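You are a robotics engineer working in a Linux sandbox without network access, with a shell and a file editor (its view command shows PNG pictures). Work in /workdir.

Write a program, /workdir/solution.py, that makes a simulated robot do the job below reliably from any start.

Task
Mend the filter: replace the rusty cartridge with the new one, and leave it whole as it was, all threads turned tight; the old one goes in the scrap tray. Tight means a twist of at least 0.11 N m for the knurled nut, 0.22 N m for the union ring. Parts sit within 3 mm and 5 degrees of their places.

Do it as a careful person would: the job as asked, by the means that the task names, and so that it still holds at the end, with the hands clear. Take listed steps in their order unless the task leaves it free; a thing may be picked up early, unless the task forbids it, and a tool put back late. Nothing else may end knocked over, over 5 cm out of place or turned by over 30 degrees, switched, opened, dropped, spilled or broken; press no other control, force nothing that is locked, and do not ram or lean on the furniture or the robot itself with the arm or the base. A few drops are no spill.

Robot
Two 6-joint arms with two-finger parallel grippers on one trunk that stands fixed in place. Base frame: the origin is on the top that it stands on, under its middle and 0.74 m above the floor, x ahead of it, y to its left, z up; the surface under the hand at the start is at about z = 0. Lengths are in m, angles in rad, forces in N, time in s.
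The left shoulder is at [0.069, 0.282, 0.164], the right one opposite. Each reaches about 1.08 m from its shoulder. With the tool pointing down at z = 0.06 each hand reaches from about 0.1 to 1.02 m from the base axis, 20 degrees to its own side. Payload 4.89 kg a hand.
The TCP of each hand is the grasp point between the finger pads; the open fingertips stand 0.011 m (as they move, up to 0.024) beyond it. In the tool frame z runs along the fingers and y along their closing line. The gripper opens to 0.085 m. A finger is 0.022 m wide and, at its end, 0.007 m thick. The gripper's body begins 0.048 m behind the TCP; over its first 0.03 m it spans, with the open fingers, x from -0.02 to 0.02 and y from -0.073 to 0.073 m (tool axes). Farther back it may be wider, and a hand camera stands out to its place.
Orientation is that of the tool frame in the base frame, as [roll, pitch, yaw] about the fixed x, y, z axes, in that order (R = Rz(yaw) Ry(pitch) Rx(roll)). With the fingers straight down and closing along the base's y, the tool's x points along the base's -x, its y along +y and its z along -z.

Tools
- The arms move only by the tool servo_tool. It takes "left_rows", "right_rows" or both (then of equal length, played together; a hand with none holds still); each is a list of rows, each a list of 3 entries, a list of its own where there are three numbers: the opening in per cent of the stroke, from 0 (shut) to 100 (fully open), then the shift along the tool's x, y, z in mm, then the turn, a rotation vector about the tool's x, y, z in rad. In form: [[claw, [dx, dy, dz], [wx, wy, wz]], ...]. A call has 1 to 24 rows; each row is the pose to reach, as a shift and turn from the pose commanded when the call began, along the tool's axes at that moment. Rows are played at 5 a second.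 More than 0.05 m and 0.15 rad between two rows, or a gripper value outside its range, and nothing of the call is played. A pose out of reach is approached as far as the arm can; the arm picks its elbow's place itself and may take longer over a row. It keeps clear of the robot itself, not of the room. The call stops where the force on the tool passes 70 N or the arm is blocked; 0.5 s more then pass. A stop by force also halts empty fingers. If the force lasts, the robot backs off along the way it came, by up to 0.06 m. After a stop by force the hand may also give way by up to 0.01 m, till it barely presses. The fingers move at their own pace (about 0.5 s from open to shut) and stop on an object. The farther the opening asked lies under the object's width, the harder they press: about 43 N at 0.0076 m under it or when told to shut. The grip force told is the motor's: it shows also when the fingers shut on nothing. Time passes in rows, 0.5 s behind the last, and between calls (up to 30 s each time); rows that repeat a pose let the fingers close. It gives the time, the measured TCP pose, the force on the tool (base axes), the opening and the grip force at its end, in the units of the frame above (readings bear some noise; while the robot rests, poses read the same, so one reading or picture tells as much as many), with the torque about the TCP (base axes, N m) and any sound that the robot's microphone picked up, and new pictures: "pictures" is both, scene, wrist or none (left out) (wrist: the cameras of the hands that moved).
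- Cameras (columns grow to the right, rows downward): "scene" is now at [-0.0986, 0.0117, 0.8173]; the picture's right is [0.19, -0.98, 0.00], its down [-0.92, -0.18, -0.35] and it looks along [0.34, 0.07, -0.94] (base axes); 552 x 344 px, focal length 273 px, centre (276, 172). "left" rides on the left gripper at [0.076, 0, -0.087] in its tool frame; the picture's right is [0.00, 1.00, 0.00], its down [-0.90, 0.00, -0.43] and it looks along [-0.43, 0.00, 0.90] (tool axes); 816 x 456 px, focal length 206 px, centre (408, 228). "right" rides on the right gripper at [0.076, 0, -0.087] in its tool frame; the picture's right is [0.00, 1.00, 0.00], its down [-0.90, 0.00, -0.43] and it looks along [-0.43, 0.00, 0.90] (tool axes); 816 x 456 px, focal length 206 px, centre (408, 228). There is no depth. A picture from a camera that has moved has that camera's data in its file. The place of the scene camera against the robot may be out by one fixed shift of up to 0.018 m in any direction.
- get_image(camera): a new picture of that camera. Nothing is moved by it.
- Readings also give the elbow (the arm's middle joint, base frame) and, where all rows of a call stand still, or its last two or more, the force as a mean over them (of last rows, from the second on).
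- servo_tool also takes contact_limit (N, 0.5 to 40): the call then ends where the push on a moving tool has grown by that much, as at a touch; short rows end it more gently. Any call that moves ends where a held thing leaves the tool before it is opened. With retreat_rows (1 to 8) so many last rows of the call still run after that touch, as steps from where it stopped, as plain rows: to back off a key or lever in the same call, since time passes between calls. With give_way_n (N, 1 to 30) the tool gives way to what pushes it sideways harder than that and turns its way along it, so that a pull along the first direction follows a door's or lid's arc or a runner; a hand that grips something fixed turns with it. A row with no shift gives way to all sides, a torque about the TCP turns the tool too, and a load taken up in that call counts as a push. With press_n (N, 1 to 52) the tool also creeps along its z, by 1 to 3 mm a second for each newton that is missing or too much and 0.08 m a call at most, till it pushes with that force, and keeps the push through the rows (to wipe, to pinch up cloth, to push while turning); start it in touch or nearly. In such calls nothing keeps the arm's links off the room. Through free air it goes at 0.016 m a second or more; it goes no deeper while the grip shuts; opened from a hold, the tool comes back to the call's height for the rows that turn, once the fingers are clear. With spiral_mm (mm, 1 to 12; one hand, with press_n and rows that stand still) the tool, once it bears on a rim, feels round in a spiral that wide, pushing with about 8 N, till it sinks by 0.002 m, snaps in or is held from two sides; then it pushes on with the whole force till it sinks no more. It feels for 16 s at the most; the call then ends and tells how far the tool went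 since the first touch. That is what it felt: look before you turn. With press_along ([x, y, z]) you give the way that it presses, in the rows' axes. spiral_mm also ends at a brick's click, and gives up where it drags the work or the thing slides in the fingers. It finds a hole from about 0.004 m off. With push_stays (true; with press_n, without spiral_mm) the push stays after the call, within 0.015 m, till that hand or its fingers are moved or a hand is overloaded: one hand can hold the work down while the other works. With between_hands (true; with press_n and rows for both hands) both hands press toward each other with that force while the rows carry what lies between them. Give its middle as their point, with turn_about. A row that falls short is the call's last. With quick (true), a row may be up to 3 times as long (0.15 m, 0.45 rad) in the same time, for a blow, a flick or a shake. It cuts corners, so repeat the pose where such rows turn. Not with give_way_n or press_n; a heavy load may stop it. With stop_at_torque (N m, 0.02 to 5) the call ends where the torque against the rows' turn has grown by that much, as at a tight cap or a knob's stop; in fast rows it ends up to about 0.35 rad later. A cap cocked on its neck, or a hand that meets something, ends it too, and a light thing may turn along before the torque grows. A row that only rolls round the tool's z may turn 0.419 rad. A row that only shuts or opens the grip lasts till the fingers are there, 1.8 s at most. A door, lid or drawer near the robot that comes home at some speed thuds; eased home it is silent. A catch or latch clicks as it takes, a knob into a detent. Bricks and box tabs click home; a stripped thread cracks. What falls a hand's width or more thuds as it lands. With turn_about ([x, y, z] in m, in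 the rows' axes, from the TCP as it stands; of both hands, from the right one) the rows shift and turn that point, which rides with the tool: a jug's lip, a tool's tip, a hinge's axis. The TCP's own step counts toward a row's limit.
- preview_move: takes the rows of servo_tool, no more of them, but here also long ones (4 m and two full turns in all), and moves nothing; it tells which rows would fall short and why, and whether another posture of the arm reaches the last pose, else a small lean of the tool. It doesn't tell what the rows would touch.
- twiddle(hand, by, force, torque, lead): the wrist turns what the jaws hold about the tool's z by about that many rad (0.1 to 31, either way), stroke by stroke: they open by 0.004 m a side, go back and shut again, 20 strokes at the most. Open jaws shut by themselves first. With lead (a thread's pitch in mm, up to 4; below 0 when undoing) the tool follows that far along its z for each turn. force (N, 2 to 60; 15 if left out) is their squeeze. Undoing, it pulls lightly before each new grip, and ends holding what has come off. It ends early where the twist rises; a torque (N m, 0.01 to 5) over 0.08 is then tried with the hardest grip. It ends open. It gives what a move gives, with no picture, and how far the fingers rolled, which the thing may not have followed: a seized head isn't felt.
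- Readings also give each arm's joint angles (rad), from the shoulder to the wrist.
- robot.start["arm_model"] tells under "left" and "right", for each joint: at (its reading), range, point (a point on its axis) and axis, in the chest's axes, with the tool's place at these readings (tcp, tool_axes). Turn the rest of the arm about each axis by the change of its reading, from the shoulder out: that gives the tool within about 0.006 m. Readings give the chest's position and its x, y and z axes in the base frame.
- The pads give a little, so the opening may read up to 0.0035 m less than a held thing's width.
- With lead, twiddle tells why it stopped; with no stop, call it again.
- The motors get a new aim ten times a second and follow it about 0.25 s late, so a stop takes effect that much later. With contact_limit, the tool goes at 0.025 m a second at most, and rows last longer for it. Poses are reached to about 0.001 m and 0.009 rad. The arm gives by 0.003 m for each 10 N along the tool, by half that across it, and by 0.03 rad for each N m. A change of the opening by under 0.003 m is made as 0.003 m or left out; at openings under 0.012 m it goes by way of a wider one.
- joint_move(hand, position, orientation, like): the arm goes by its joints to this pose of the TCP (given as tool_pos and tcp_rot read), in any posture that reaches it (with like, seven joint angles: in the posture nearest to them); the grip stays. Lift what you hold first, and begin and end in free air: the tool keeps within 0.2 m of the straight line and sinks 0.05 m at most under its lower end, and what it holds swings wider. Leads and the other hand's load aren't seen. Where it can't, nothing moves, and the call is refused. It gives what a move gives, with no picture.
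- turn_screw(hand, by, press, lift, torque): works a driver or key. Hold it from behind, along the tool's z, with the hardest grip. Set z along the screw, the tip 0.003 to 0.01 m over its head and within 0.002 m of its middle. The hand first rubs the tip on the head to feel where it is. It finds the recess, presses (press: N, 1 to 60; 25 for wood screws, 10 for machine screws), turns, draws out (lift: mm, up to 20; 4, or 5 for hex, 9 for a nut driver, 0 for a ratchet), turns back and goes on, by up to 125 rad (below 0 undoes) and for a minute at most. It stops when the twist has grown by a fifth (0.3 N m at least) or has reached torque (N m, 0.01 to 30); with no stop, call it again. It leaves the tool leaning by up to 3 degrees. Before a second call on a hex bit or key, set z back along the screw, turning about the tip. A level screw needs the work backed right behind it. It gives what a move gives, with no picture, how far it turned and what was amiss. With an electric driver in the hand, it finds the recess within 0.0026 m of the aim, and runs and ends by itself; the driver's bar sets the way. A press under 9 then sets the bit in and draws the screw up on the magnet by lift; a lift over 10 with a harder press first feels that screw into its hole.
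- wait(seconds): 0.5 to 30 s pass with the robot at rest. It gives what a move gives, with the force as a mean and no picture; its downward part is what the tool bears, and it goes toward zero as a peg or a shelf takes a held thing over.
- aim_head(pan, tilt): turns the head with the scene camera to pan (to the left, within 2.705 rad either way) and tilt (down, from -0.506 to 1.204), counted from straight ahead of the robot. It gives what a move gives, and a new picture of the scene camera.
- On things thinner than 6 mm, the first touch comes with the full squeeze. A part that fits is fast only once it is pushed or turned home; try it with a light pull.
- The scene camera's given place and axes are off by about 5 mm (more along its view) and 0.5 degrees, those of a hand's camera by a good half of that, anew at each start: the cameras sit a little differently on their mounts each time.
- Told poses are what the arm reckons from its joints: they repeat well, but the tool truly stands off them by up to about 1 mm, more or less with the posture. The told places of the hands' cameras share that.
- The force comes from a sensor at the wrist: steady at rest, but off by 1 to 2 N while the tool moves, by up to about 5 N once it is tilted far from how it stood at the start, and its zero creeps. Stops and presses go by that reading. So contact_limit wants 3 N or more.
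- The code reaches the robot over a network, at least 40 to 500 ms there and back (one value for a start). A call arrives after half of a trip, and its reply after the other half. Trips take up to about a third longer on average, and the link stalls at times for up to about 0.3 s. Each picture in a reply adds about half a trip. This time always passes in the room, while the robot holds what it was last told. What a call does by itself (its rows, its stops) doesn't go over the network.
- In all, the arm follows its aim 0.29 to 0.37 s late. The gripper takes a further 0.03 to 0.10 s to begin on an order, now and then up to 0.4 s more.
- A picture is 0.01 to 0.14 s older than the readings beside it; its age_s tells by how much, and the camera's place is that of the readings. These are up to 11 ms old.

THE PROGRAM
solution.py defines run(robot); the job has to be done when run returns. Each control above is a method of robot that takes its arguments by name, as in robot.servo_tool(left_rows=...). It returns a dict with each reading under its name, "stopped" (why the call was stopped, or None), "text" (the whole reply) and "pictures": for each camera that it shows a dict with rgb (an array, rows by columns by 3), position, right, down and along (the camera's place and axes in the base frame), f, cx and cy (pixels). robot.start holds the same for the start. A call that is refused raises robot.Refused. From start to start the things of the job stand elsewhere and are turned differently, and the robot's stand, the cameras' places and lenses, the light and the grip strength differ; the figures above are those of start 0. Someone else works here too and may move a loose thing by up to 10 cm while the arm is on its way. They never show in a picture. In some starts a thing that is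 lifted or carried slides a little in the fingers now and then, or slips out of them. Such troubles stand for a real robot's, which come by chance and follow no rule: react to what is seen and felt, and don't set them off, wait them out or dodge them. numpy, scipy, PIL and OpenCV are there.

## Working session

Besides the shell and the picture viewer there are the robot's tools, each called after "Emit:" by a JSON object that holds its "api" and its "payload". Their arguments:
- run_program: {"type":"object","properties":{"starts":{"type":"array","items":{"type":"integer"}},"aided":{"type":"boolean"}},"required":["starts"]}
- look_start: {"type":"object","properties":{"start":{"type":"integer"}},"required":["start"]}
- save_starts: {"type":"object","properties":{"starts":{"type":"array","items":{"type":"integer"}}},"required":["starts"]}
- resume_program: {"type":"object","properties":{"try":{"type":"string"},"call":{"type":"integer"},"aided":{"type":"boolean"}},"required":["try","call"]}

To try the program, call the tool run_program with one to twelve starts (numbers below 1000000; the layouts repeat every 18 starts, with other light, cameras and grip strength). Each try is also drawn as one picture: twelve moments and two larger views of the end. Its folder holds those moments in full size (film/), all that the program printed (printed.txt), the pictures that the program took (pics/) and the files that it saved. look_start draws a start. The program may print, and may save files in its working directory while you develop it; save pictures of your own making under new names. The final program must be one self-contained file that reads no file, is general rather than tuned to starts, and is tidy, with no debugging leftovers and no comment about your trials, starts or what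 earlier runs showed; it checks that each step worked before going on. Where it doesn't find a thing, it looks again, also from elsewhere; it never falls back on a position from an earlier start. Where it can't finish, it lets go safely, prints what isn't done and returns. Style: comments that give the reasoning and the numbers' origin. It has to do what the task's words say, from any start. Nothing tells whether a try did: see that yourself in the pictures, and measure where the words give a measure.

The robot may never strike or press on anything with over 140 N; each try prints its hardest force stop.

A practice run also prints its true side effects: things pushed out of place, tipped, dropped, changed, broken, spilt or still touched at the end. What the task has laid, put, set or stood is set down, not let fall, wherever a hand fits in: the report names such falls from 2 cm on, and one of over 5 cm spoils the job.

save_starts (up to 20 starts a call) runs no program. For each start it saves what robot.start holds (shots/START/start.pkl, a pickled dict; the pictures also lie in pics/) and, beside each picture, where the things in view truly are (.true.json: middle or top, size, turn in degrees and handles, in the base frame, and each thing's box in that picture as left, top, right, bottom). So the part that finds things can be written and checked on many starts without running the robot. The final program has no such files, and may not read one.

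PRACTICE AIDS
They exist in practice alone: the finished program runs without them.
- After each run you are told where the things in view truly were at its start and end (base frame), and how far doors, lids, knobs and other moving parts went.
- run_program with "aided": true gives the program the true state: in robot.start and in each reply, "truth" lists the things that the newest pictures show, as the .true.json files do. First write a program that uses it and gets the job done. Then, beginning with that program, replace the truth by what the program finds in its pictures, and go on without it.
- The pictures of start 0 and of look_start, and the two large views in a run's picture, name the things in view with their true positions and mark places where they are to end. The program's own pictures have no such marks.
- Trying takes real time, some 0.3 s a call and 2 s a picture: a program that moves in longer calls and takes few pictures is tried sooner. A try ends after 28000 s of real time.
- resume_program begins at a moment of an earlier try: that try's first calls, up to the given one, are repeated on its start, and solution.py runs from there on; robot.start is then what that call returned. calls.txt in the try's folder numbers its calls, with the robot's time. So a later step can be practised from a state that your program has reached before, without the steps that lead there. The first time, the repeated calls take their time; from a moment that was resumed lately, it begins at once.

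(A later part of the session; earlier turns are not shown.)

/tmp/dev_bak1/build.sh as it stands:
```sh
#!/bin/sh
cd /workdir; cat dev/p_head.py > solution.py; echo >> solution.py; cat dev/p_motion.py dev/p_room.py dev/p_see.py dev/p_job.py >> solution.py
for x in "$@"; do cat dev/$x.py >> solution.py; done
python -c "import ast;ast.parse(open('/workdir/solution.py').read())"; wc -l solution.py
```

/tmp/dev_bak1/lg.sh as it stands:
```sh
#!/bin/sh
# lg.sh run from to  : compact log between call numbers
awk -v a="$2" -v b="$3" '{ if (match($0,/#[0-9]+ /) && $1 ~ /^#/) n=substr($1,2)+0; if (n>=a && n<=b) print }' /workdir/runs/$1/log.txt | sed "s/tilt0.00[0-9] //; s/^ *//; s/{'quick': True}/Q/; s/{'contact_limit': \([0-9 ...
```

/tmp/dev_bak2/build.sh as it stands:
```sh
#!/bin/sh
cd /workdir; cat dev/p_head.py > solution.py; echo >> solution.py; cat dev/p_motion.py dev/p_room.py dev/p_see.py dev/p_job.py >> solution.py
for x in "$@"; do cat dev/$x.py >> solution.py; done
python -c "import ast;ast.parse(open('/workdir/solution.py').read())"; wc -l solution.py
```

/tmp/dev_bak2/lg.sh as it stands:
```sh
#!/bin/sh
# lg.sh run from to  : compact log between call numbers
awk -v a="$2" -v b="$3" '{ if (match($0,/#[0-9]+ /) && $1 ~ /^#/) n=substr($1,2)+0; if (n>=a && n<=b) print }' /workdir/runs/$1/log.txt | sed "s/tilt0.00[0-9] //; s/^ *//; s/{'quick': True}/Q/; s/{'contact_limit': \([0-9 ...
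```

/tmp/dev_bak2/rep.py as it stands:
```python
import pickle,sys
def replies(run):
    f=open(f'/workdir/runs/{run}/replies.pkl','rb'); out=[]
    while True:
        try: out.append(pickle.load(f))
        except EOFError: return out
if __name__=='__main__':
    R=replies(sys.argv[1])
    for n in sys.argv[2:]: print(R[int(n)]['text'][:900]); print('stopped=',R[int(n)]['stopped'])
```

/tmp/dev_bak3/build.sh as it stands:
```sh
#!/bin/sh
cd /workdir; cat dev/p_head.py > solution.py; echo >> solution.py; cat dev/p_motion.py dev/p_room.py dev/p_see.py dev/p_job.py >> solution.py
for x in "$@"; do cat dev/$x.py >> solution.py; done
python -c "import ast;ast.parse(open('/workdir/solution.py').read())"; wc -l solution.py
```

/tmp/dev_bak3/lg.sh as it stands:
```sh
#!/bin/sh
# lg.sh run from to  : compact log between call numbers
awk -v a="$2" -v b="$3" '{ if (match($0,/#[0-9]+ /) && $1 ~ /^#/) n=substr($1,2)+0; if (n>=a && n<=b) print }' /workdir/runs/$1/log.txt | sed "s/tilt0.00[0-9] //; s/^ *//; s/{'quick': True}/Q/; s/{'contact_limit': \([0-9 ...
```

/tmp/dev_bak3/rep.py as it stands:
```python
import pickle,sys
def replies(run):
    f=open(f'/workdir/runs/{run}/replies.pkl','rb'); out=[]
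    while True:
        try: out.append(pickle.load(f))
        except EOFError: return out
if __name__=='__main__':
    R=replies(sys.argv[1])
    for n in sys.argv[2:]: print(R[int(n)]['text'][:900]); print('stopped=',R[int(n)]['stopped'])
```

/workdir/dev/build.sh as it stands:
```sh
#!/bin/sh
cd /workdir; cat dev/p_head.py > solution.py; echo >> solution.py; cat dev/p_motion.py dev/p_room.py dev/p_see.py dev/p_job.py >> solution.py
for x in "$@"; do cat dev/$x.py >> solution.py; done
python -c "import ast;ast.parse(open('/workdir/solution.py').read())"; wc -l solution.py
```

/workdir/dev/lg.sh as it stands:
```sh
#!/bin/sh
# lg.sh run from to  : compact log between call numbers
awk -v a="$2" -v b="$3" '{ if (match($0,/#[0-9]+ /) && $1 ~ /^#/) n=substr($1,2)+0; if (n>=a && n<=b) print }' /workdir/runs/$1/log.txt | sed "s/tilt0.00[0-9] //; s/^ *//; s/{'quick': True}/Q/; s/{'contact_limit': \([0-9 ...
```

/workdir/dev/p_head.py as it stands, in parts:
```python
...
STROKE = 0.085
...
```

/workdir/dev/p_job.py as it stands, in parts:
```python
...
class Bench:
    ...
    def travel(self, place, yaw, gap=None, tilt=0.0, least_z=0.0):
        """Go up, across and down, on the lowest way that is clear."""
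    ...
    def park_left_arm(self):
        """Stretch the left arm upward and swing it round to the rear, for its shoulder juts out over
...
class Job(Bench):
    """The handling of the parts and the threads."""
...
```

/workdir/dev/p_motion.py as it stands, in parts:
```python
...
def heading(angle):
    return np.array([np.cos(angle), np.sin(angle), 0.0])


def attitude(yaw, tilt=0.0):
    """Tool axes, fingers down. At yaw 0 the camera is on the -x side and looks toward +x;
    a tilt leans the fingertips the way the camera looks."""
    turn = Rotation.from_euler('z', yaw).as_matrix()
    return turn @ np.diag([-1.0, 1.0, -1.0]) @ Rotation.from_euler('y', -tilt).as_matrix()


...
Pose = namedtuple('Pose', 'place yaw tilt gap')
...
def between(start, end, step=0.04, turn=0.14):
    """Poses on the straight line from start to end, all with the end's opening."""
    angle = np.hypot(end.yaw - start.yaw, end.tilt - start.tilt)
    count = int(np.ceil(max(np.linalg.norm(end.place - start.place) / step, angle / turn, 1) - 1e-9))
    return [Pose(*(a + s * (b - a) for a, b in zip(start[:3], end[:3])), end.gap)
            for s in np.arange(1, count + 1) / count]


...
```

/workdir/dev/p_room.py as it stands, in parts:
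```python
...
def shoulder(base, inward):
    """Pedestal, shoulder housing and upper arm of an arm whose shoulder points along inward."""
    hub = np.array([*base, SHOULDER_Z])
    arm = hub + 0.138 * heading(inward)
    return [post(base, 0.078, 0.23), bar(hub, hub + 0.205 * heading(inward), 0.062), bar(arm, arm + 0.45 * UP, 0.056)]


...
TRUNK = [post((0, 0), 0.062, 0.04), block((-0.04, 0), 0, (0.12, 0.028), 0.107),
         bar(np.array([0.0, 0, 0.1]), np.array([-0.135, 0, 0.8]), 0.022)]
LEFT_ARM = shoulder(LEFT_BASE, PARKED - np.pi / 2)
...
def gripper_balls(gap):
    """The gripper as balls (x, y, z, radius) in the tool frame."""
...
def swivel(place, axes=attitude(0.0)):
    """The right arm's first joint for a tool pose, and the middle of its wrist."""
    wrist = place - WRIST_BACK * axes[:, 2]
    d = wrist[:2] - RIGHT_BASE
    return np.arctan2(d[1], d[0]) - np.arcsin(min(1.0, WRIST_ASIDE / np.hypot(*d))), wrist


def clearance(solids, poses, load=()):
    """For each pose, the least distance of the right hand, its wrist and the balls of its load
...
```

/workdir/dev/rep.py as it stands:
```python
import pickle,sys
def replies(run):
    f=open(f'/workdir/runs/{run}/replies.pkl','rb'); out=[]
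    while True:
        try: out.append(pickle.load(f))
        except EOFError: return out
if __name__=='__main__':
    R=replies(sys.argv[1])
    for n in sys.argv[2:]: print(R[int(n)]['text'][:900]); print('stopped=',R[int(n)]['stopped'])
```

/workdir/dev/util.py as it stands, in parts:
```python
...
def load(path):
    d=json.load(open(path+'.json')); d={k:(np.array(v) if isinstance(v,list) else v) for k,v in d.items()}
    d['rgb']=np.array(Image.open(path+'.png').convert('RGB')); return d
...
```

```bash
cd /workdir && dev/lg.sh 021_start47 136 168 150; python dev/rep.py 021_start47 143 | grep -i 'reach\|right_joint' | cut -c1-250
```

```text
#136 t339.5 r3  p[70.3 159.8 105.2] yaw1.509 w55.7/0 F[1.0 -0.4 0.5] Tz0.000 
locate(end disc, view16, near=[70.8 159.8 0.0]) -> 0.9999 
= end disc [70.5 160.6 4.5] 1.00  err [-0.5 -0.4 -0.5] (truth#136 tilt 0)
>> Done: take off the end disc.
remove(rusty cartridge)
lift_off(rusty cartridge)
#137 t342.9 r11 Q p[189.1 49.0 196.2] yaw1.587 w51.5/0 F[0.5 -0.1 0.2] Tz0.010 
#138 t345.9 r3 CL5 p[189.7 48.7 144.5] yaw1.596 w51.5/0 F[0.2 0.2 1.2] Tz0.010 
#139 t347.8 r2  p[189.8 48.7 144.7] yaw1.596 w30.1/36 F[0.8 -0.1 0.9] Tz0.010 
draw_off(rusty cartridge)
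#140 t354.2 r10 CL12 p[190.1 49.1 275.6] yaw1.596 w30.1/35 F[0.7 0.1 -0.3] Tz-0.010 
scrap()
#141 t358.0 r10 Q p[208.0 -280.2 122.6] yaw1.563 w30.1/36 F[0.8 0.3 0.6] Tz-0.010 
#142 picture 17
locate(new cartridge, view, near=[65.1 -96.0 37.5], least=0.8000) -> 0.0000 
seek_tray((view17), [208.9 -280.1], (0.1300,0.1300)) -> (0.7823,[211.7 -282.9 1533.7]) 
see_tray(view17, near=True) -> True 
= tray [211.7 -282.9] 88 err [1.7 -2.9] yaw -90.0
lower([208.9 -280.1 4.0])
#143 t360.9 r24 CL4 p[209.0 -280.2 106.0] yaw1.563 w30.1/36 F[0.2 -0.2 0.2] Tz0.010 
!! OutOfReach the hand fell short of its goal
>> Setback: the hand fell short of its goal.
recover()
#144 t362.2 r1  p[208.9 -279.9 136.3] yaw1.563 w30.1/35 F[0.2 -0.2 0.7] Tz-0.020 
set_aside(rusty cartridge)
free_spot(rusty cartridge) -> [270.0 -80.0 0.0] 
#145 t364.8 r6 Q p[269.4 -80.1 118.6] yaw1.625 w30.1/36 F[0.2 -0.7 0.4] Tz0.000 
#146 picture 18
lower([270.0 -80.0 0.0])
#147 t369.1 r24 CL4 p[270.7 -80.4 73.8] yaw1.625 w30.1/35 F[1.2 -0.6 1.1] Tz0.010 STOP14 changed by as much as was asked; the commanded pose now lies 
leave_standing(rusty cartridge, [270.0 -80.0 0.0])
#148 t370.8 r2  p[270.8 -80.5 73.8] yaw1.625 w51.5/0 F[0.2 -0.1 0.7] Tz0.000 
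#149 picture 19
#150 t373.0 r3  p[270.2 -80.2 153.6] yaw1.626 w51.5/0 F[0.9 -0.6 1.2] Tz-0.010 
locate(rusty cartridge, view19, near=[270.7 -80.4 0.0]) -> 1.0000 
= rusty cartridge [270.6 -79.0 37.5] 1.00  err [-0.4 0.0 -0.5] (truth#150 tilt 0)
#151 t374.7 r2  p[270.2 -80.1 153.5] yaw1.626 w65.9/0 F[0.9 -0.7 1.3] Tz0.000 
#152 t376.5 r4  p[270.7 -80.4 250.1] yaw1.626 w65.9/0 F[0.6 -0.8 0.6] Tz-0.020 
#153 t377.7 r1  p[270.8 -80.3 250.0] yaw1.626 w65.9/0 F[0.7 -0.8 0.6] Tz-0.010 
take_stock()
#154 t379.6 r4 Q p[189.5 48.9 239.7] yaw1.578 w60.0/0 F[0.5 -0.1 0.5] Tz0.000 
#155 picture 20
locate(bowl, view20, least=0.5000) -> 1.1434 
= bowl [190.4 221.6 9.0] 1.14  err [0.4 -0.4 0.0] (truth#155 tilt 0)
locate(rusty cartridge, view20, least=0.5000) -> 0.9877 
= rusty cartridge [272.3 -82.8 37.5] 0.99  err [1.3 -3.8 -0.5] (truth#155 tilt 0)
locate(new cartridge, view20, least=0.5000) -> 0.6705 cpu3.3
= new cartridge [48.4 -108.2 40.0] 0.67 LYING [0.43 0.25 0.87] err [-18.6 -13.2 2.0] (truth#155 tilt 0)
locate(end disc, view20, least=0.5000) -> 1.0000 
= end disc [70.0 159.6 4.5] 1.00  err [-1.0 -1.4 -0.5] (truth#155 tilt 0)
locate(knurled nut, view20, least=0.5000) -> 0.9987 
= knurled nut [190.9 -104.7 6.0] 1.00  err [0.9 -4.7 0.0] (truth#155 tilt 0)
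#156 t387.2 r10 Q p[240.1 -80.1 339.7] yaw0.002 w60.0/0 F[0.7 -0.6 0.3] Tz0.000 
#157 picture 21
locate(new cartridge, view21, least=0.6705) -> 0.7968 cpu2.0
= new cartridge [63.7 -96.4 37.5] 0.80  err [-3.3 -1.4 -0.5] (truth#157 tilt 0)
remove(rusty cartridge)
fetch(rusty cartridge)
#158 t392.1 r6 Q p[271.8 -82.2 134.5] yaw1.620 w51.5/0 F[0.9 -0.3 0.4] Tz0.010 
#159 picture 22
locate(rusty cartridge, view22, near=[272.3 -82.8 37.5]) -> 0.9704 
= rusty cartridge [270.7 -79.9 37.5] 0.97  err [-0.3 -0.9 -0.5] (truth#159 tilt 0)
#160 t396.1 r4 CL5 p[270.5 -80.3 73.8] yaw1.620 w51.5/0 F[0.7 0.1 0.2] Tz0.000 
#161 picture 23
locate(rusty cartridge, view23, near=[270.7 -79.9 37.5]) -> 1.0000 
= rusty cartridge [270.4 -79.0 37.5] 1.00  err [-0.6 -0.0 -0.5] (truth#161 tilt 0)
#162 t398.5 r2  p[270.7 -79.3 73.8] yaw1.620 w30.1/34 F[0.3 -0.3 0.8] Tz0.000 
#163 t399.7 r1  p[270.7 -79.4 104.7] yaw1.620 w30.1/34 F[0.6 -0.2 -0.5] Tz-0.010 
scrap()
#164 t403.2 r8 Q p[211.6 -282.3 122.6] yaw1.550 w30.1/34 F[0.3 0.0 -0.4] Tz-0.010 
#165 picture 24
locate(new cartridge, view, near=[63.7 -96.4 37.5], least=0.8000) -> 0.0000 
locate(end disc, view, near=[70.0 159.6 4.5], least=0.8000) -> 0.0000 
seek_tray((view24), [211.7 -282.9], (0.1300,0.1300)) -> (0.7500,[209.7 -284.1 1576.1]) 
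see_tray(view24, near=True) -> True 
= tray [209.7 -284.1] 90 err [-0.3 -4.1] yaw -90.0
lower([211.7 -282.9 4.0])
#166 t406.2 r24 CL4 p[211.8 -282.5 106.2] yaw1.549 w30.1/34 F[0.5 0.3 0.3] Tz0.000 
!! OutOfReach the hand fell short of its goal
>> Setback: the hand fell short of its goal.
recover()
#167 t407.5 r1  p[211.8 -282.6 135.9] yaw1.541 w30.1/34 F[0.7 -0.1 -0.5] Tz-0.020 
set_aside(rusty cartridge)
free_spot(rusty cartridge) -> [270.0 -80.0 0.0] 
#168 t409.9 r6 Q p[269.5 -80.6 118.6] yaw1.627 w30.1/35 F[1.2 -0.9 0.4] Tz-0.010 
right_joint angles: [0.035, -0.888, 0.0, 2.676, 1.791, 1.567, -1.527]
right hand out of reach, approached as far as the arm can: row 5 (row 5: the arm would meet the robot's body; short by 0.003 m and 0.0 rad)
```

```bash
cd /workdir && dev/lg.sh 021_start48 116 135 150;  dev/lg.sh 021_start48 278 304 150
```

```text
#116 t256.6 r14  p[190.2 150.8 187.1] yaw-2.315 w22.7/28 F[-0.2 -0.7 0.4] Tz-0.020 
undone 6.35 twist -0.020
is_fast()
#117 t257.7 r2  p[190.0 150.7 191.3] yaw-2.315 w22.7/28 F[-0.2 0.1 0.0] Tz-0.010 
#118 t258.6 r1  p[190.1 150.7 187.5] yaw-2.317 w22.7/28 F[-0.4 -0.6 1.4] Tz0.000 
is_fast -> False 
lift_off(knurled nut)
#119 t259.7 r2  p[190.1 150.7 187.5] yaw-2.315 w22.7/28 F[-0.4 -0.5 1.1] Tz0.000 
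draw_off(knurled nut)
#120 t261.6 r5 CL12 p[190.1 150.5 213.5] yaw-2.317 w12.9/0 F[-0.7 0.1 -0.2] Tz-0.020 STOP5 the held thing left the tool; the commanded pose is now the
!! Setback the knurled nut has slipped from the fingers
>> Setback: the knurled nut has slipped from the fingers.
recover()
#121 t262.9 r2  p[190.2 150.5 213.5] yaw-2.317 w26.9/0 F[-0.5 -0.1 -0.0] Tz-0.010 
#122 t264.0 r2  p[190.1 150.8 249.8] yaw-2.317 w26.9/0 F[-0.9 0.0 -0.6] Tz-0.020 
#123 t264.9 r1  p[190.1 150.8 249.6] yaw-2.317 w26.9/0 F[-1.0 0.1 -0.1] Tz-0.020 
take_stock()
#124 t267.2 r8 Q p[190.1 150.0 240.0] yaw1.571 w60.8/0 F[-0.7 -0.2 0.6] Tz0.000 
#125 picture 13
on_filter(knurled nut, view13) -> True 
score 1.00
locate(bowl, view13, least=0.5000) -> 0.0000 cpu1.6
locate(new cartridge, view13, least=0.5000) -> 0.7407 cpu2.9
= new cartridge [45.3 163.2 37.5] 0.74  err [-2.7 0.2 -0.5] (truth#125 tilt 0)
#126 t274.4 r10 Q p[239.8 -79.7 340.1] yaw-0.001 w60.8/0 F[-0.9 -0.1 -0.1] Tz-0.020 
#127 picture 14
locate(bowl, view14, least=0.5000) -> 0.9823 
= bowl [352.3 -141.0 9.0] 0.98  err [2.3 0.0 0.0] (truth#127 tilt 0)
remove(knurled nut)
undo(knurled nut)
approach(knurled nut, -1.7330)
#128 t276.8 r7 Q p[189.9 150.7 216.5] yaw-1.732 w44.8/0 F[-0.5 0.3 0.6] Tz0.000 
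#129 t277.7 r1  p[189.9 150.5 216.5] yaw-1.730 w44.8/0 F[-0.1 -0.4 0.4] Tz-0.010 
#130 t279.5 r2 CL8 p[190.1 150.5 186.9] yaw-1.730 w44.8/0 F[-0.4 -0.2 0.8] Tz-0.010 
#131 t280.6 r2  p[189.9 150.5 187.2] yaw-1.730 w22.1/28 F[-1.2 -0.5 1.6] Tz0.000 
#132 t284.1 r14  p[190.5 150.7 187.2] yaw-2.315 w22.4/28 F[0.0 1.1 -0.3] Tz0.000 
undone 6.91 twist 0.000
is_fast()
#133 t285.2 r2  p[190.7 150.8 191.5] yaw-2.317 w22.4/27 F[-0.2 0.0 -0.7] Tz-0.030 
#134 t286.1 r1  p[190.6 150.9 187.4] yaw-2.317 w22.4/28 F[-0.3 -0.4 0.1] Tz-0.020 
is_fast -> False 
lift_off(knurled nut)
#135 t287.2 r2  p[190.6 150.9 187.4] yaw-2.317 w22.4/27 F[-0.4 -0.3 0.1] Tz-0.010 
draw_off(knurled nut)
#278 t525.1 r4 CL5 p[349.2 -140.7 94.4] yaw1.562 w66.4/0 F[-0.3 -0.5 0.8] Tz0.000 
#279 picture 38
locate(bowl, view38, near=[349.6 -140.4 9.0]) -> 1.0033 
= bowl [349.7 -140.7 9.0] 1.00  err [-0.3 0.3 0.0] (truth#279 tilt 0)
#280 t526.1 r1  p[350.0 -140.8 94.5] yaw1.564 w66.4/0 F[-0.6 -0.5 0.3] Tz-0.010 
#281 t527.9 r2  p[350.0 -140.8 94.5] yaw1.564 w43.7/24 F[-0.1 -0.6 2.8] Tz-0.010 
slide(bowl)
#282 picture 39
slide -> -0.0109 
#283 t528.9 r1  p[350.1 -140.8 123.4] yaw1.564 w42.3/23 F[-0.3 -0.5 -0.3] Tz-0.020 
#284 t531.6 r10 Q p[189.7 150.6 320.0] yaw1.501 w42.3/30 F[0.1 -0.8 -0.6] Tz-0.020 
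slide(bowl)
#285 picture 40
slide -> 0.0456 
!! Setback the bowl has slid too far in the fingers
>> Setback: the bowl has slid too far in the fingers.
recover()
#286 t532.7 r1  p[190.0 151.4 350.8] yaw1.501 w42.3/30 F[-0.8 -0.4 -0.7] Tz-0.010 
set_aside(bowl)
free_spot(bowl) -> [30.0 180.0 0.0] 
#287 t534.9 r7 Q p[30.2 179.3 138.9] yaw1.582 w42.3/31 F[-0.5 -0.3 -0.1] Tz-0.010 
#288 picture 41
lower([30.0 180.0 0.0])
#289 t536.8 r24 CL4 p[30.2 180.0 124.2] yaw1.590 w42.3/30 F[-0.4 0.0 1.1] Tz0.010 STOP6 changed by as much as was asked; the commanded pose now lies o
leave_standing(bowl, [30.0 180.0 0.0])
#290 t538.1 r2  p[30.3 180.1 124.2] yaw1.590 w66.1/0 F[-0.1 0.1 0.2] Tz-0.010 
#291 picture 42
#292 t539.5 r3  p[30.4 179.6 204.4] yaw1.590 w66.1/0 F[-0.6 -0.4 0.1] Tz-0.020 
locate(bowl, view42, near=[30.2 180.0 0.0]) -> 0.9640 
= bowl [28.3 176.8 9.0] 0.96  err [-0.7 0.8 0.0] (truth#292 tilt 0)
#293 t540.6 r2  p[29.6 179.8 204.6] yaw1.591 w80.1/0 F[0.3 -0.2 -0.1] Tz-0.020 
#294 t541.7 r2  p[30.3 179.7 250.4] yaw1.585 w80.1/0 F[-0.8 0.1 0.2] Tz-0.040 
#295 t542.6 r1  p[30.3 179.8 250.1] yaw1.581 w80.1/0 F[-0.5 -0.3 -0.1] Tz-0.030 
take_stock()
#296 t544.3 r5 Q p[190.3 151.3 239.8] yaw1.575 w59.9/0 F[-0.9 0.3 0.7] Tz-0.020 
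#297 picture 43
on_filter(knurled nut, view43) -> True 
score 1.00
locate(bowl, view43, least=0.5000) -> 1.0752 
= bowl [26.0 177.1 9.0] 1.08  err [-3.0 1.1 0.0] (truth#297 tilt 0)
locate(rusty cartridge, view43, least=0.5000) -> 0.0000 cpu1.2
#298 t548.3 r10 Q p[239.1 -79.8 339.9] yaw-0.002 w59.9/0 F[-1.1 0.3 -0.7] Tz-0.020 
#299 picture 44
locate(rusty cartridge, view44, least=0.5000) -> 0.7750 cpu1.2
= rusty cartridge [169.1 -110.3 41.5] 0.78  err [-0.9 0.7 -0.5] (truth#299 tilt 0)
install(bowl)
put_on(bowl)
fetch(bowl)
#300 t552.3 r10 Q p[25.6 177.3 153.3] yaw1.592 w66.1/0 F[-0.5 0.2 0.7] Tz-0.020 
#301 picture 45
locate(bowl, view45, near=[26.0 177.1 9.0]) -> 0.9765 
= bowl [27.9 177.2 9.0] 0.98  err [-1.1 1.2 0.0] (truth#301 tilt 0)
#302 t555.6 r4 CL5 p[27.6 177.2 94.0] yaw1.591 w66.1/0 F[-0.3 -0.3 0.9] Tz0.010 
#303 picture 46
locate(bowl, view46, near=[27.9 177.2 9.0]) -> 0.9920 
= bowl [28.7 176.7 9.0] 0.99  err [-0.3 0.7 0.0] (truth#303 tilt 0)
#304 t556.6 r1  p[29.8 176.6 94.0] yaw1.592 w66.1/0 F[-0.9 0.0 0.3] Tz-0.010 
```

```bash
cd /workdir && cat > dev/exp.py <<'E'

def _run(robot):
    import pickle
    job = Job(robot); job.park_left_arm()
    job.travel(np.array([0.33, -0.1, 0.42]), 0.4, 0.06, least_z=0.4)
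    h = job.hand; rng = np.random.default_rng(2); out = []
    while len(out) < 1500:
        k = len(out) % 3
        place = rng.uniform([0.12, -0.42, 0.03], [0.33, -0.12, 0.03]) if k else rng.uniform([0.0, -0.2, 0.03], [0.2, 0.35, 0.03])
        tilt = rng.choice([0, 0, 0, 0, 0.785, -0.785, 0.87])
        yaw = swivel(place)[0] + rng.uniform(-2.85, 2.85)
        if abs(yaw - 0.4) > 3 and tilt: continue
        goal = Pose(place, yaw, tilt, rng.choice([0.03, 0.06, 0.085]))
        top = goal._replace(place=np.array([*place[:2], 0.39]))
        if clearance(TRUNK + LEFT_ARM, [top, top._replace(tilt=0.0)]).min() < 0.03: continue
        if clearance(TRUNK + LEFT_ARM, between(top, goal, 0.03)).min() > 0.05: continue
        poses = between(h.pose, top._replace(tilt=0.0), 0.2, 0.8) + (between(top._replace(tilt=0.0), top, 0.2, 0.45) if tilt else [])
        n = len(poses); poses += between(top, goal, 0.04)
        rows = [[100 * goal.gap / STROKE, (1000 * (p.place - h.aim) @ h.axes).tolist(),
                 Rotation.from_matrix(h.axes.T @ attitude(p.yaw, p.tilt)).as_rotvec().tolist() if p.tilt else [0, 0, h.pose.yaw - p.yaw]] for p in poses]
        try: text = robot._r.preview_move(right_rows=rows)['text']
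        except robot.Refused as e: text = 'REFUSED ' + str(e)
        out.append(([tuple(p) for p in poses], n, text))
    pickle.dump(out, open('preview.pkl', 'wb'))
E
dev/build.sh shim exp
```

```text
1467 solution.py
```

Emit:
{"api": "run_program", "payload": {"starts": [3], "aided": true}}

```text
start 3: the program ran to its end; ended at 184 s after 1503 calls; force stops 0; side effects: none; picture: runs/022_start3/film.png
truly, at the start (base frame, m): new cartridge middle [0.277, -0.047, 0.038], turned -71.0 degrees; end disc middle [0.19, 0.15, 0.15], turned -90.0 degrees; filter bowl middle [0.19, 0.15, 0.122], turned -90.0 degrees; knurled nut middle [0.19, 0.15, 0.161], turned -90.0 degrees; union ring middle [0.19, 0.15, 0.065], turned -90.0 degrees; rusty cartridge middle [0.19, 0.15, 0.109], turned -90.0 degrees; scrap tray top [0.21, -0.18, 0.004], turned -90.0 degrees; leaflet middle [0.409, 0.264, 0.133], turned -109.0 degrees
truly, at the end (base frame, m): new cartridge middle [0.277, -0.047, 0.038], turned -71.0 degrees; end disc middle [0.19, 0.15, 0.15], turned -90.0 degrees; filter bowl middle [0.19, 0.15, 0.122], turned -90.0 degrees; knurled nut middle [0.19, 0.15, 0.161], turned -90.0 degrees; union ring middle [0.19, 0.15, 0.065], turned -90.0 degrees; rusty cartridge middle [0.19, 0.15, 0.109], turned -90.0 degrees; scrap tray top [0.21, -0.18, 0.004], turned -90.0 degrees; scrap tray middle [0.21, -0.18, 0.013], turned -90.0 degrees
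end #3 t=10
```

```bash
cd /workdir && dev/build.sh && cat > /tmp/pv3.py <<'E'
import pickle,re,collections,sys,numpy as np
sys.path.insert(0,'/workdir'); import solution as S
O=pickle.load(open('/workdir/runs/022_start3/preview.pkl','rb'))
c=collections.Counter(); STOP=[]; OK=[]
for poses,n,t in O:
    poses=[S.Pose(*p) for p in poses]
    f=re.search(r'row (\d+): (.*?); short by ([\d.]+) m and ([\d.]+)',t)
    if not f:
        c['ok' if 'every' in t else t[:60]]+=1
        if 'every' in t: OK+=poses[n-1:]
        continue
    i=int(f[1])-1; k=('way ' if i<n else 'down ')+f[2]; c[k]+=1
    if i>=n:
        OK+=poses[n-1:i]
        if 'body' in k: STOP.append(poses[i]._replace(place=poses[i].place+float(f[3])*S.UP))
def parts(p):
    axes=S.attitude(p.yaw,p.tilt); balls=np.array([(0.076,0,-0.087,0.02),(0.05,0,-0.10,0.02),*S.gripper_balls(p.gap)])
    hand=p.place+balls[:,:3]@axes.T; first,w=S.swivel(p.place,axes)
    sh=S.shoulder(S.RIGHT_BASE,first+np.pi/2)
    return [(s(hand)-balls[:,3]).min() for s in sh+S.TRUNK+S.LEFT_ARM[:1]]
if __name__=='__main__':
    print(c)
    names='ped hub upper foot bracket mast left'.split()
    A=np.array([parts(p) for p in STOP]); B=np.array([parts(p) for p in OK])
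    for i,nm in enumerate(names):
        a=A[A.argmin(1)==i].min(1) if (A.argmin(1)==i).any() else []; b=B[B.argmin(1)==i].min(1)
        print(nm,len(a),np.percentile(a,[0,10,50,90,97,100]).round(3) if len(a) else '', 'ok',len(b),np.percentile(b,[0,1,5,20]).round(3) if len(b) else '')
    for j in np.argsort(-A.min(1))[:12]: p=STOP[j]; print(p.place.round(3),np.round(p[1:],2),A[j].round(3), round(S.swivel(p.place,S.attitude(p.yaw,p.tilt))[0],2))
E
python /tmp/pv3.py
```

```text
1314 solution.py
Counter({'ok': 906, "down the arm would meet the robot's body": 562, 'down the arm would meet the other arm': 32})
ped 42 [0.048 0.055 0.075 0.103 0.108 0.126] ok 645 [0.03  0.045 0.063 0.082]
hub 343 [-0.013  0.021  0.054  0.087  0.093  0.105] ok 2257 [-0.006  0.009  0.029  0.05 ]
upper 79 [-0.057 -0.032  0.016  0.112  0.137  0.145] ok 5888 [-0.057 -0.021  0.021  0.054]
foot 8 [0.031 0.04  0.073 0.077 0.079 0.08 ] ok 91 [-0.012 -0.012 -0.003  0.016]
bracket 53 [-0.039 -0.03  -0.01   0.071  0.097  0.111] ok 1489 [-0.039 -0.024 -0.01   0.018]
mast 23 [-0.01  -0.008  0.004  0.059  0.077  0.083] ok 2441 [-0.008  0.003  0.019  0.048]
left 14 [0.    0.005 0.02  0.036 0.048 0.056] ok 981 [-0.021 -0.012  0.004  0.028]
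[ 0.323 -0.133  0.111] [0.32 0.78 0.08] [0.155 0.156 0.145 0.205 0.175 0.215 0.456] 0.61
[ 0.295 -0.138  0.114] [ 3.35 -0.78  0.08] [0.153 0.156 0.145 0.208 0.16  0.185 0.447] 0.75
[ 0.316 -0.241  0.106] [-0.38  0.78  0.03] [0.146 0.151 0.143 0.218 0.194 0.217 0.502] 0.65
[ 0.297 -0.25   0.129] [ 2.75 -0.78  0.03] [0.126 0.143 0.127 0.259 0.21  0.212 0.507] 0.68
[ 0.274 -0.171  0.145] [0.08 0.78 0.08] [0.141 0.151 0.125 0.191 0.157 0.182 0.466] 0.8
[ 0.317 -0.124  0.181] [0.51 0.87 0.03] [0.151 0.157 0.116 0.24  0.197 0.234 0.463] 0.51
[ 0.272 -0.121  0.164] [0.48 0.78 0.03] [0.146 0.154 0.115 0.204 0.16  0.199 0.444] 0.68
[ 0.318 -0.203  0.178] [-0.    0.87  0.06] [0.141 0.153 0.114 0.243 0.204 0.222 0.511] 0.63
[ 0.291 -0.161  0.183] [0.21 0.87 0.03] [0.142 0.154 0.112 0.221 0.18  0.2   0.475] 0.71
[ 0.276 -0.218  0.173] [-0.15  0.87  0.06] [0.124 0.147 0.112 0.216 0.182 0.189 0.505] 0.81
[ 0.207 -0.187  0.074] [ 2.93 -0.78  0.08] [0.112 0.133 0.146 0.15  0.111 0.117 0.458] 1.13
[ 0.303 -0.23   0.178] [-0.17  0.87  0.08] [0.132 0.149 0.11  0.239 0.204 0.213 0.518] 0.68
```

```bash
cd /workdir && cat > /tmp/pv4.py <<'E'
from pv3 import *
def feats(p):
    axes=S.attitude(p.yaw,p.tilt); first,w=S.swivel(p.place,axes)
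    inward=S.heading(first+np.pi/2); back=np.cross(inward,axes[:,2]); back/=np.linalg.norm(back)
    P={f'ax{z}':p.place+z*axes[:,2] for z in (0.02,0,-0.03,-0.06,-0.09,-0.12,-0.16,-0.2,-0.242,-0.28)}
    P['cam']=p.place+axes@[.076,0,-.087]
    P['w2']=w+0.1*back; P['w2m']=w+0.05*back; P['w1']=w+0.1*back-0.1333*inward; P['w1m']=w+0.1*back-0.066*inward
    pts=np.array(list(P.values())); hub=np.array([*S.RIGHT_BASE,S.SHOULDER_Z])
    def seg(a,b):
        t=np.clip((pts-a)@(b-a)/((b-a)@(b-a)),0,1); return np.linalg.norm(pts-a-t[:,None]*(b-a),axis=1)
    B={'ped':seg(hub*[1,1,0],hub),'hubc':seg(hub,hub+1e-6),'hub':seg(hub,hub+.138*inward),'sh':seg(hub+.138*inward,hub+.1381*inward),'hub0':seg(hub,hub+.138*S.heading(np.pi/2))}
    for n,s in zip(('foot','bracket','mast','lped'),S.TRUNK+S.LEFT_ARM): B[n]=s(pts)
    return {(a,b):B[b][i] for b in B for i,a in enumerate(P)}
if __name__=='__main__':
    keys=list(feats(STOP[0])); A=np.array([list(feats(p).values()) for p in STOP]); B=np.array([list(feats(p).values()) for p in OK])
    m=np.percentile(B,0.02,axis=0); left=np.ones(len(A),bool)
    for it in range(10):
        hit=(A<m+0.008)&left[:,None]; j=hit.sum(0).argmax()
        print(keys[j],round(m[j],3),hit[:,j].sum(),'okwithin',(B[:,j]<m[j]+0.008).sum()); left&=~hit[:,j]
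    print(left.sum(),len(A))
    for j in np.where(left)[0][:15]: p=STOP[j]; k=(A[j]-m).argmin(); print(p.place.round(3),np.round(p[1:],2),keys[k],(A[j]-m)[k].round(3))
E
cd /tmp && python pv4.py
```

```text
('w2', 'ped') 0.202 398 okwithin 221
('ax-0.06', 'hub') 0.154 46 okwithin 94
('cam', 'sh') 0.106 18 okwithin 20
('ax-0.03', 'hub') 0.143 16 okwithin 30
('ax0', 'bracket') 0.001 15 okwithin 27
('w2', 'mast') 0.038 9 okwithin 17
('ax-0.12', 'mast') 0.051 7 okwithin 16
('cam', 'mast') 0.017 5 okwithin 25
('ax-0.28', 'mast') 0.03 4 okwithin 15
('ax-0.03', 'bracket') 0.002 3 okwithin 13
41 562
[ 0.27  -0.387  0.273] [1.54 0.87 0.03] ('ax0', 'hub') 0.011
[ 0.248 -0.295  0.268] [1.82 0.87 0.03] ('ax-0.03', 'sh') 0.011
[0.1   0.314 0.096] [2.17 0.87 0.08] ('ax0.02', 'lped') 0.0
[ 0.071 -0.089  0.066] [ 1.36 -0.78  0.08] ('ax-0.09', 'bracket') 0.006
[0.103 0.277 0.053] [0.13 0.   0.03] ('ax-0.16', 'lped') 0.012
[ 0.255 -0.3    0.272] [1.65 0.87 0.03] ('ax-0.03', 'sh') 0.01
[0.117 0.297 0.095] [-0.19  0.    0.06] ('ax-0.12', 'lped') 0.002
[0.094 0.288 0.09 ] [3.1  0.78 0.03] ('ax0', 'lped') 0.025
[ 0.21  -0.278  0.285] [-1.13 -0.78  0.08] ('ax0', 'hub') 0.014
[0.056 0.058 0.078] [2.04 0.   0.03] ('ax0.02', 'foot') 0.015
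[0.01  0.165 0.073] [2.65 0.   0.08] ('w2', 'mast') 0.015
[0.049 0.043 0.11 ] [-1.52  0.87  0.03] ('ax0', 'mast') 0.011
[0.019 0.177 0.154] [-0.05  0.87  0.08] ('w1', 'mast') -0.003
[0.013 0.276 0.136] [0.54 0.87 0.06] ('w1', 'mast') -0.005
[0.005 0.165 0.089] [0.37 0.   0.06] ('w2', 'mast') 0.015
```

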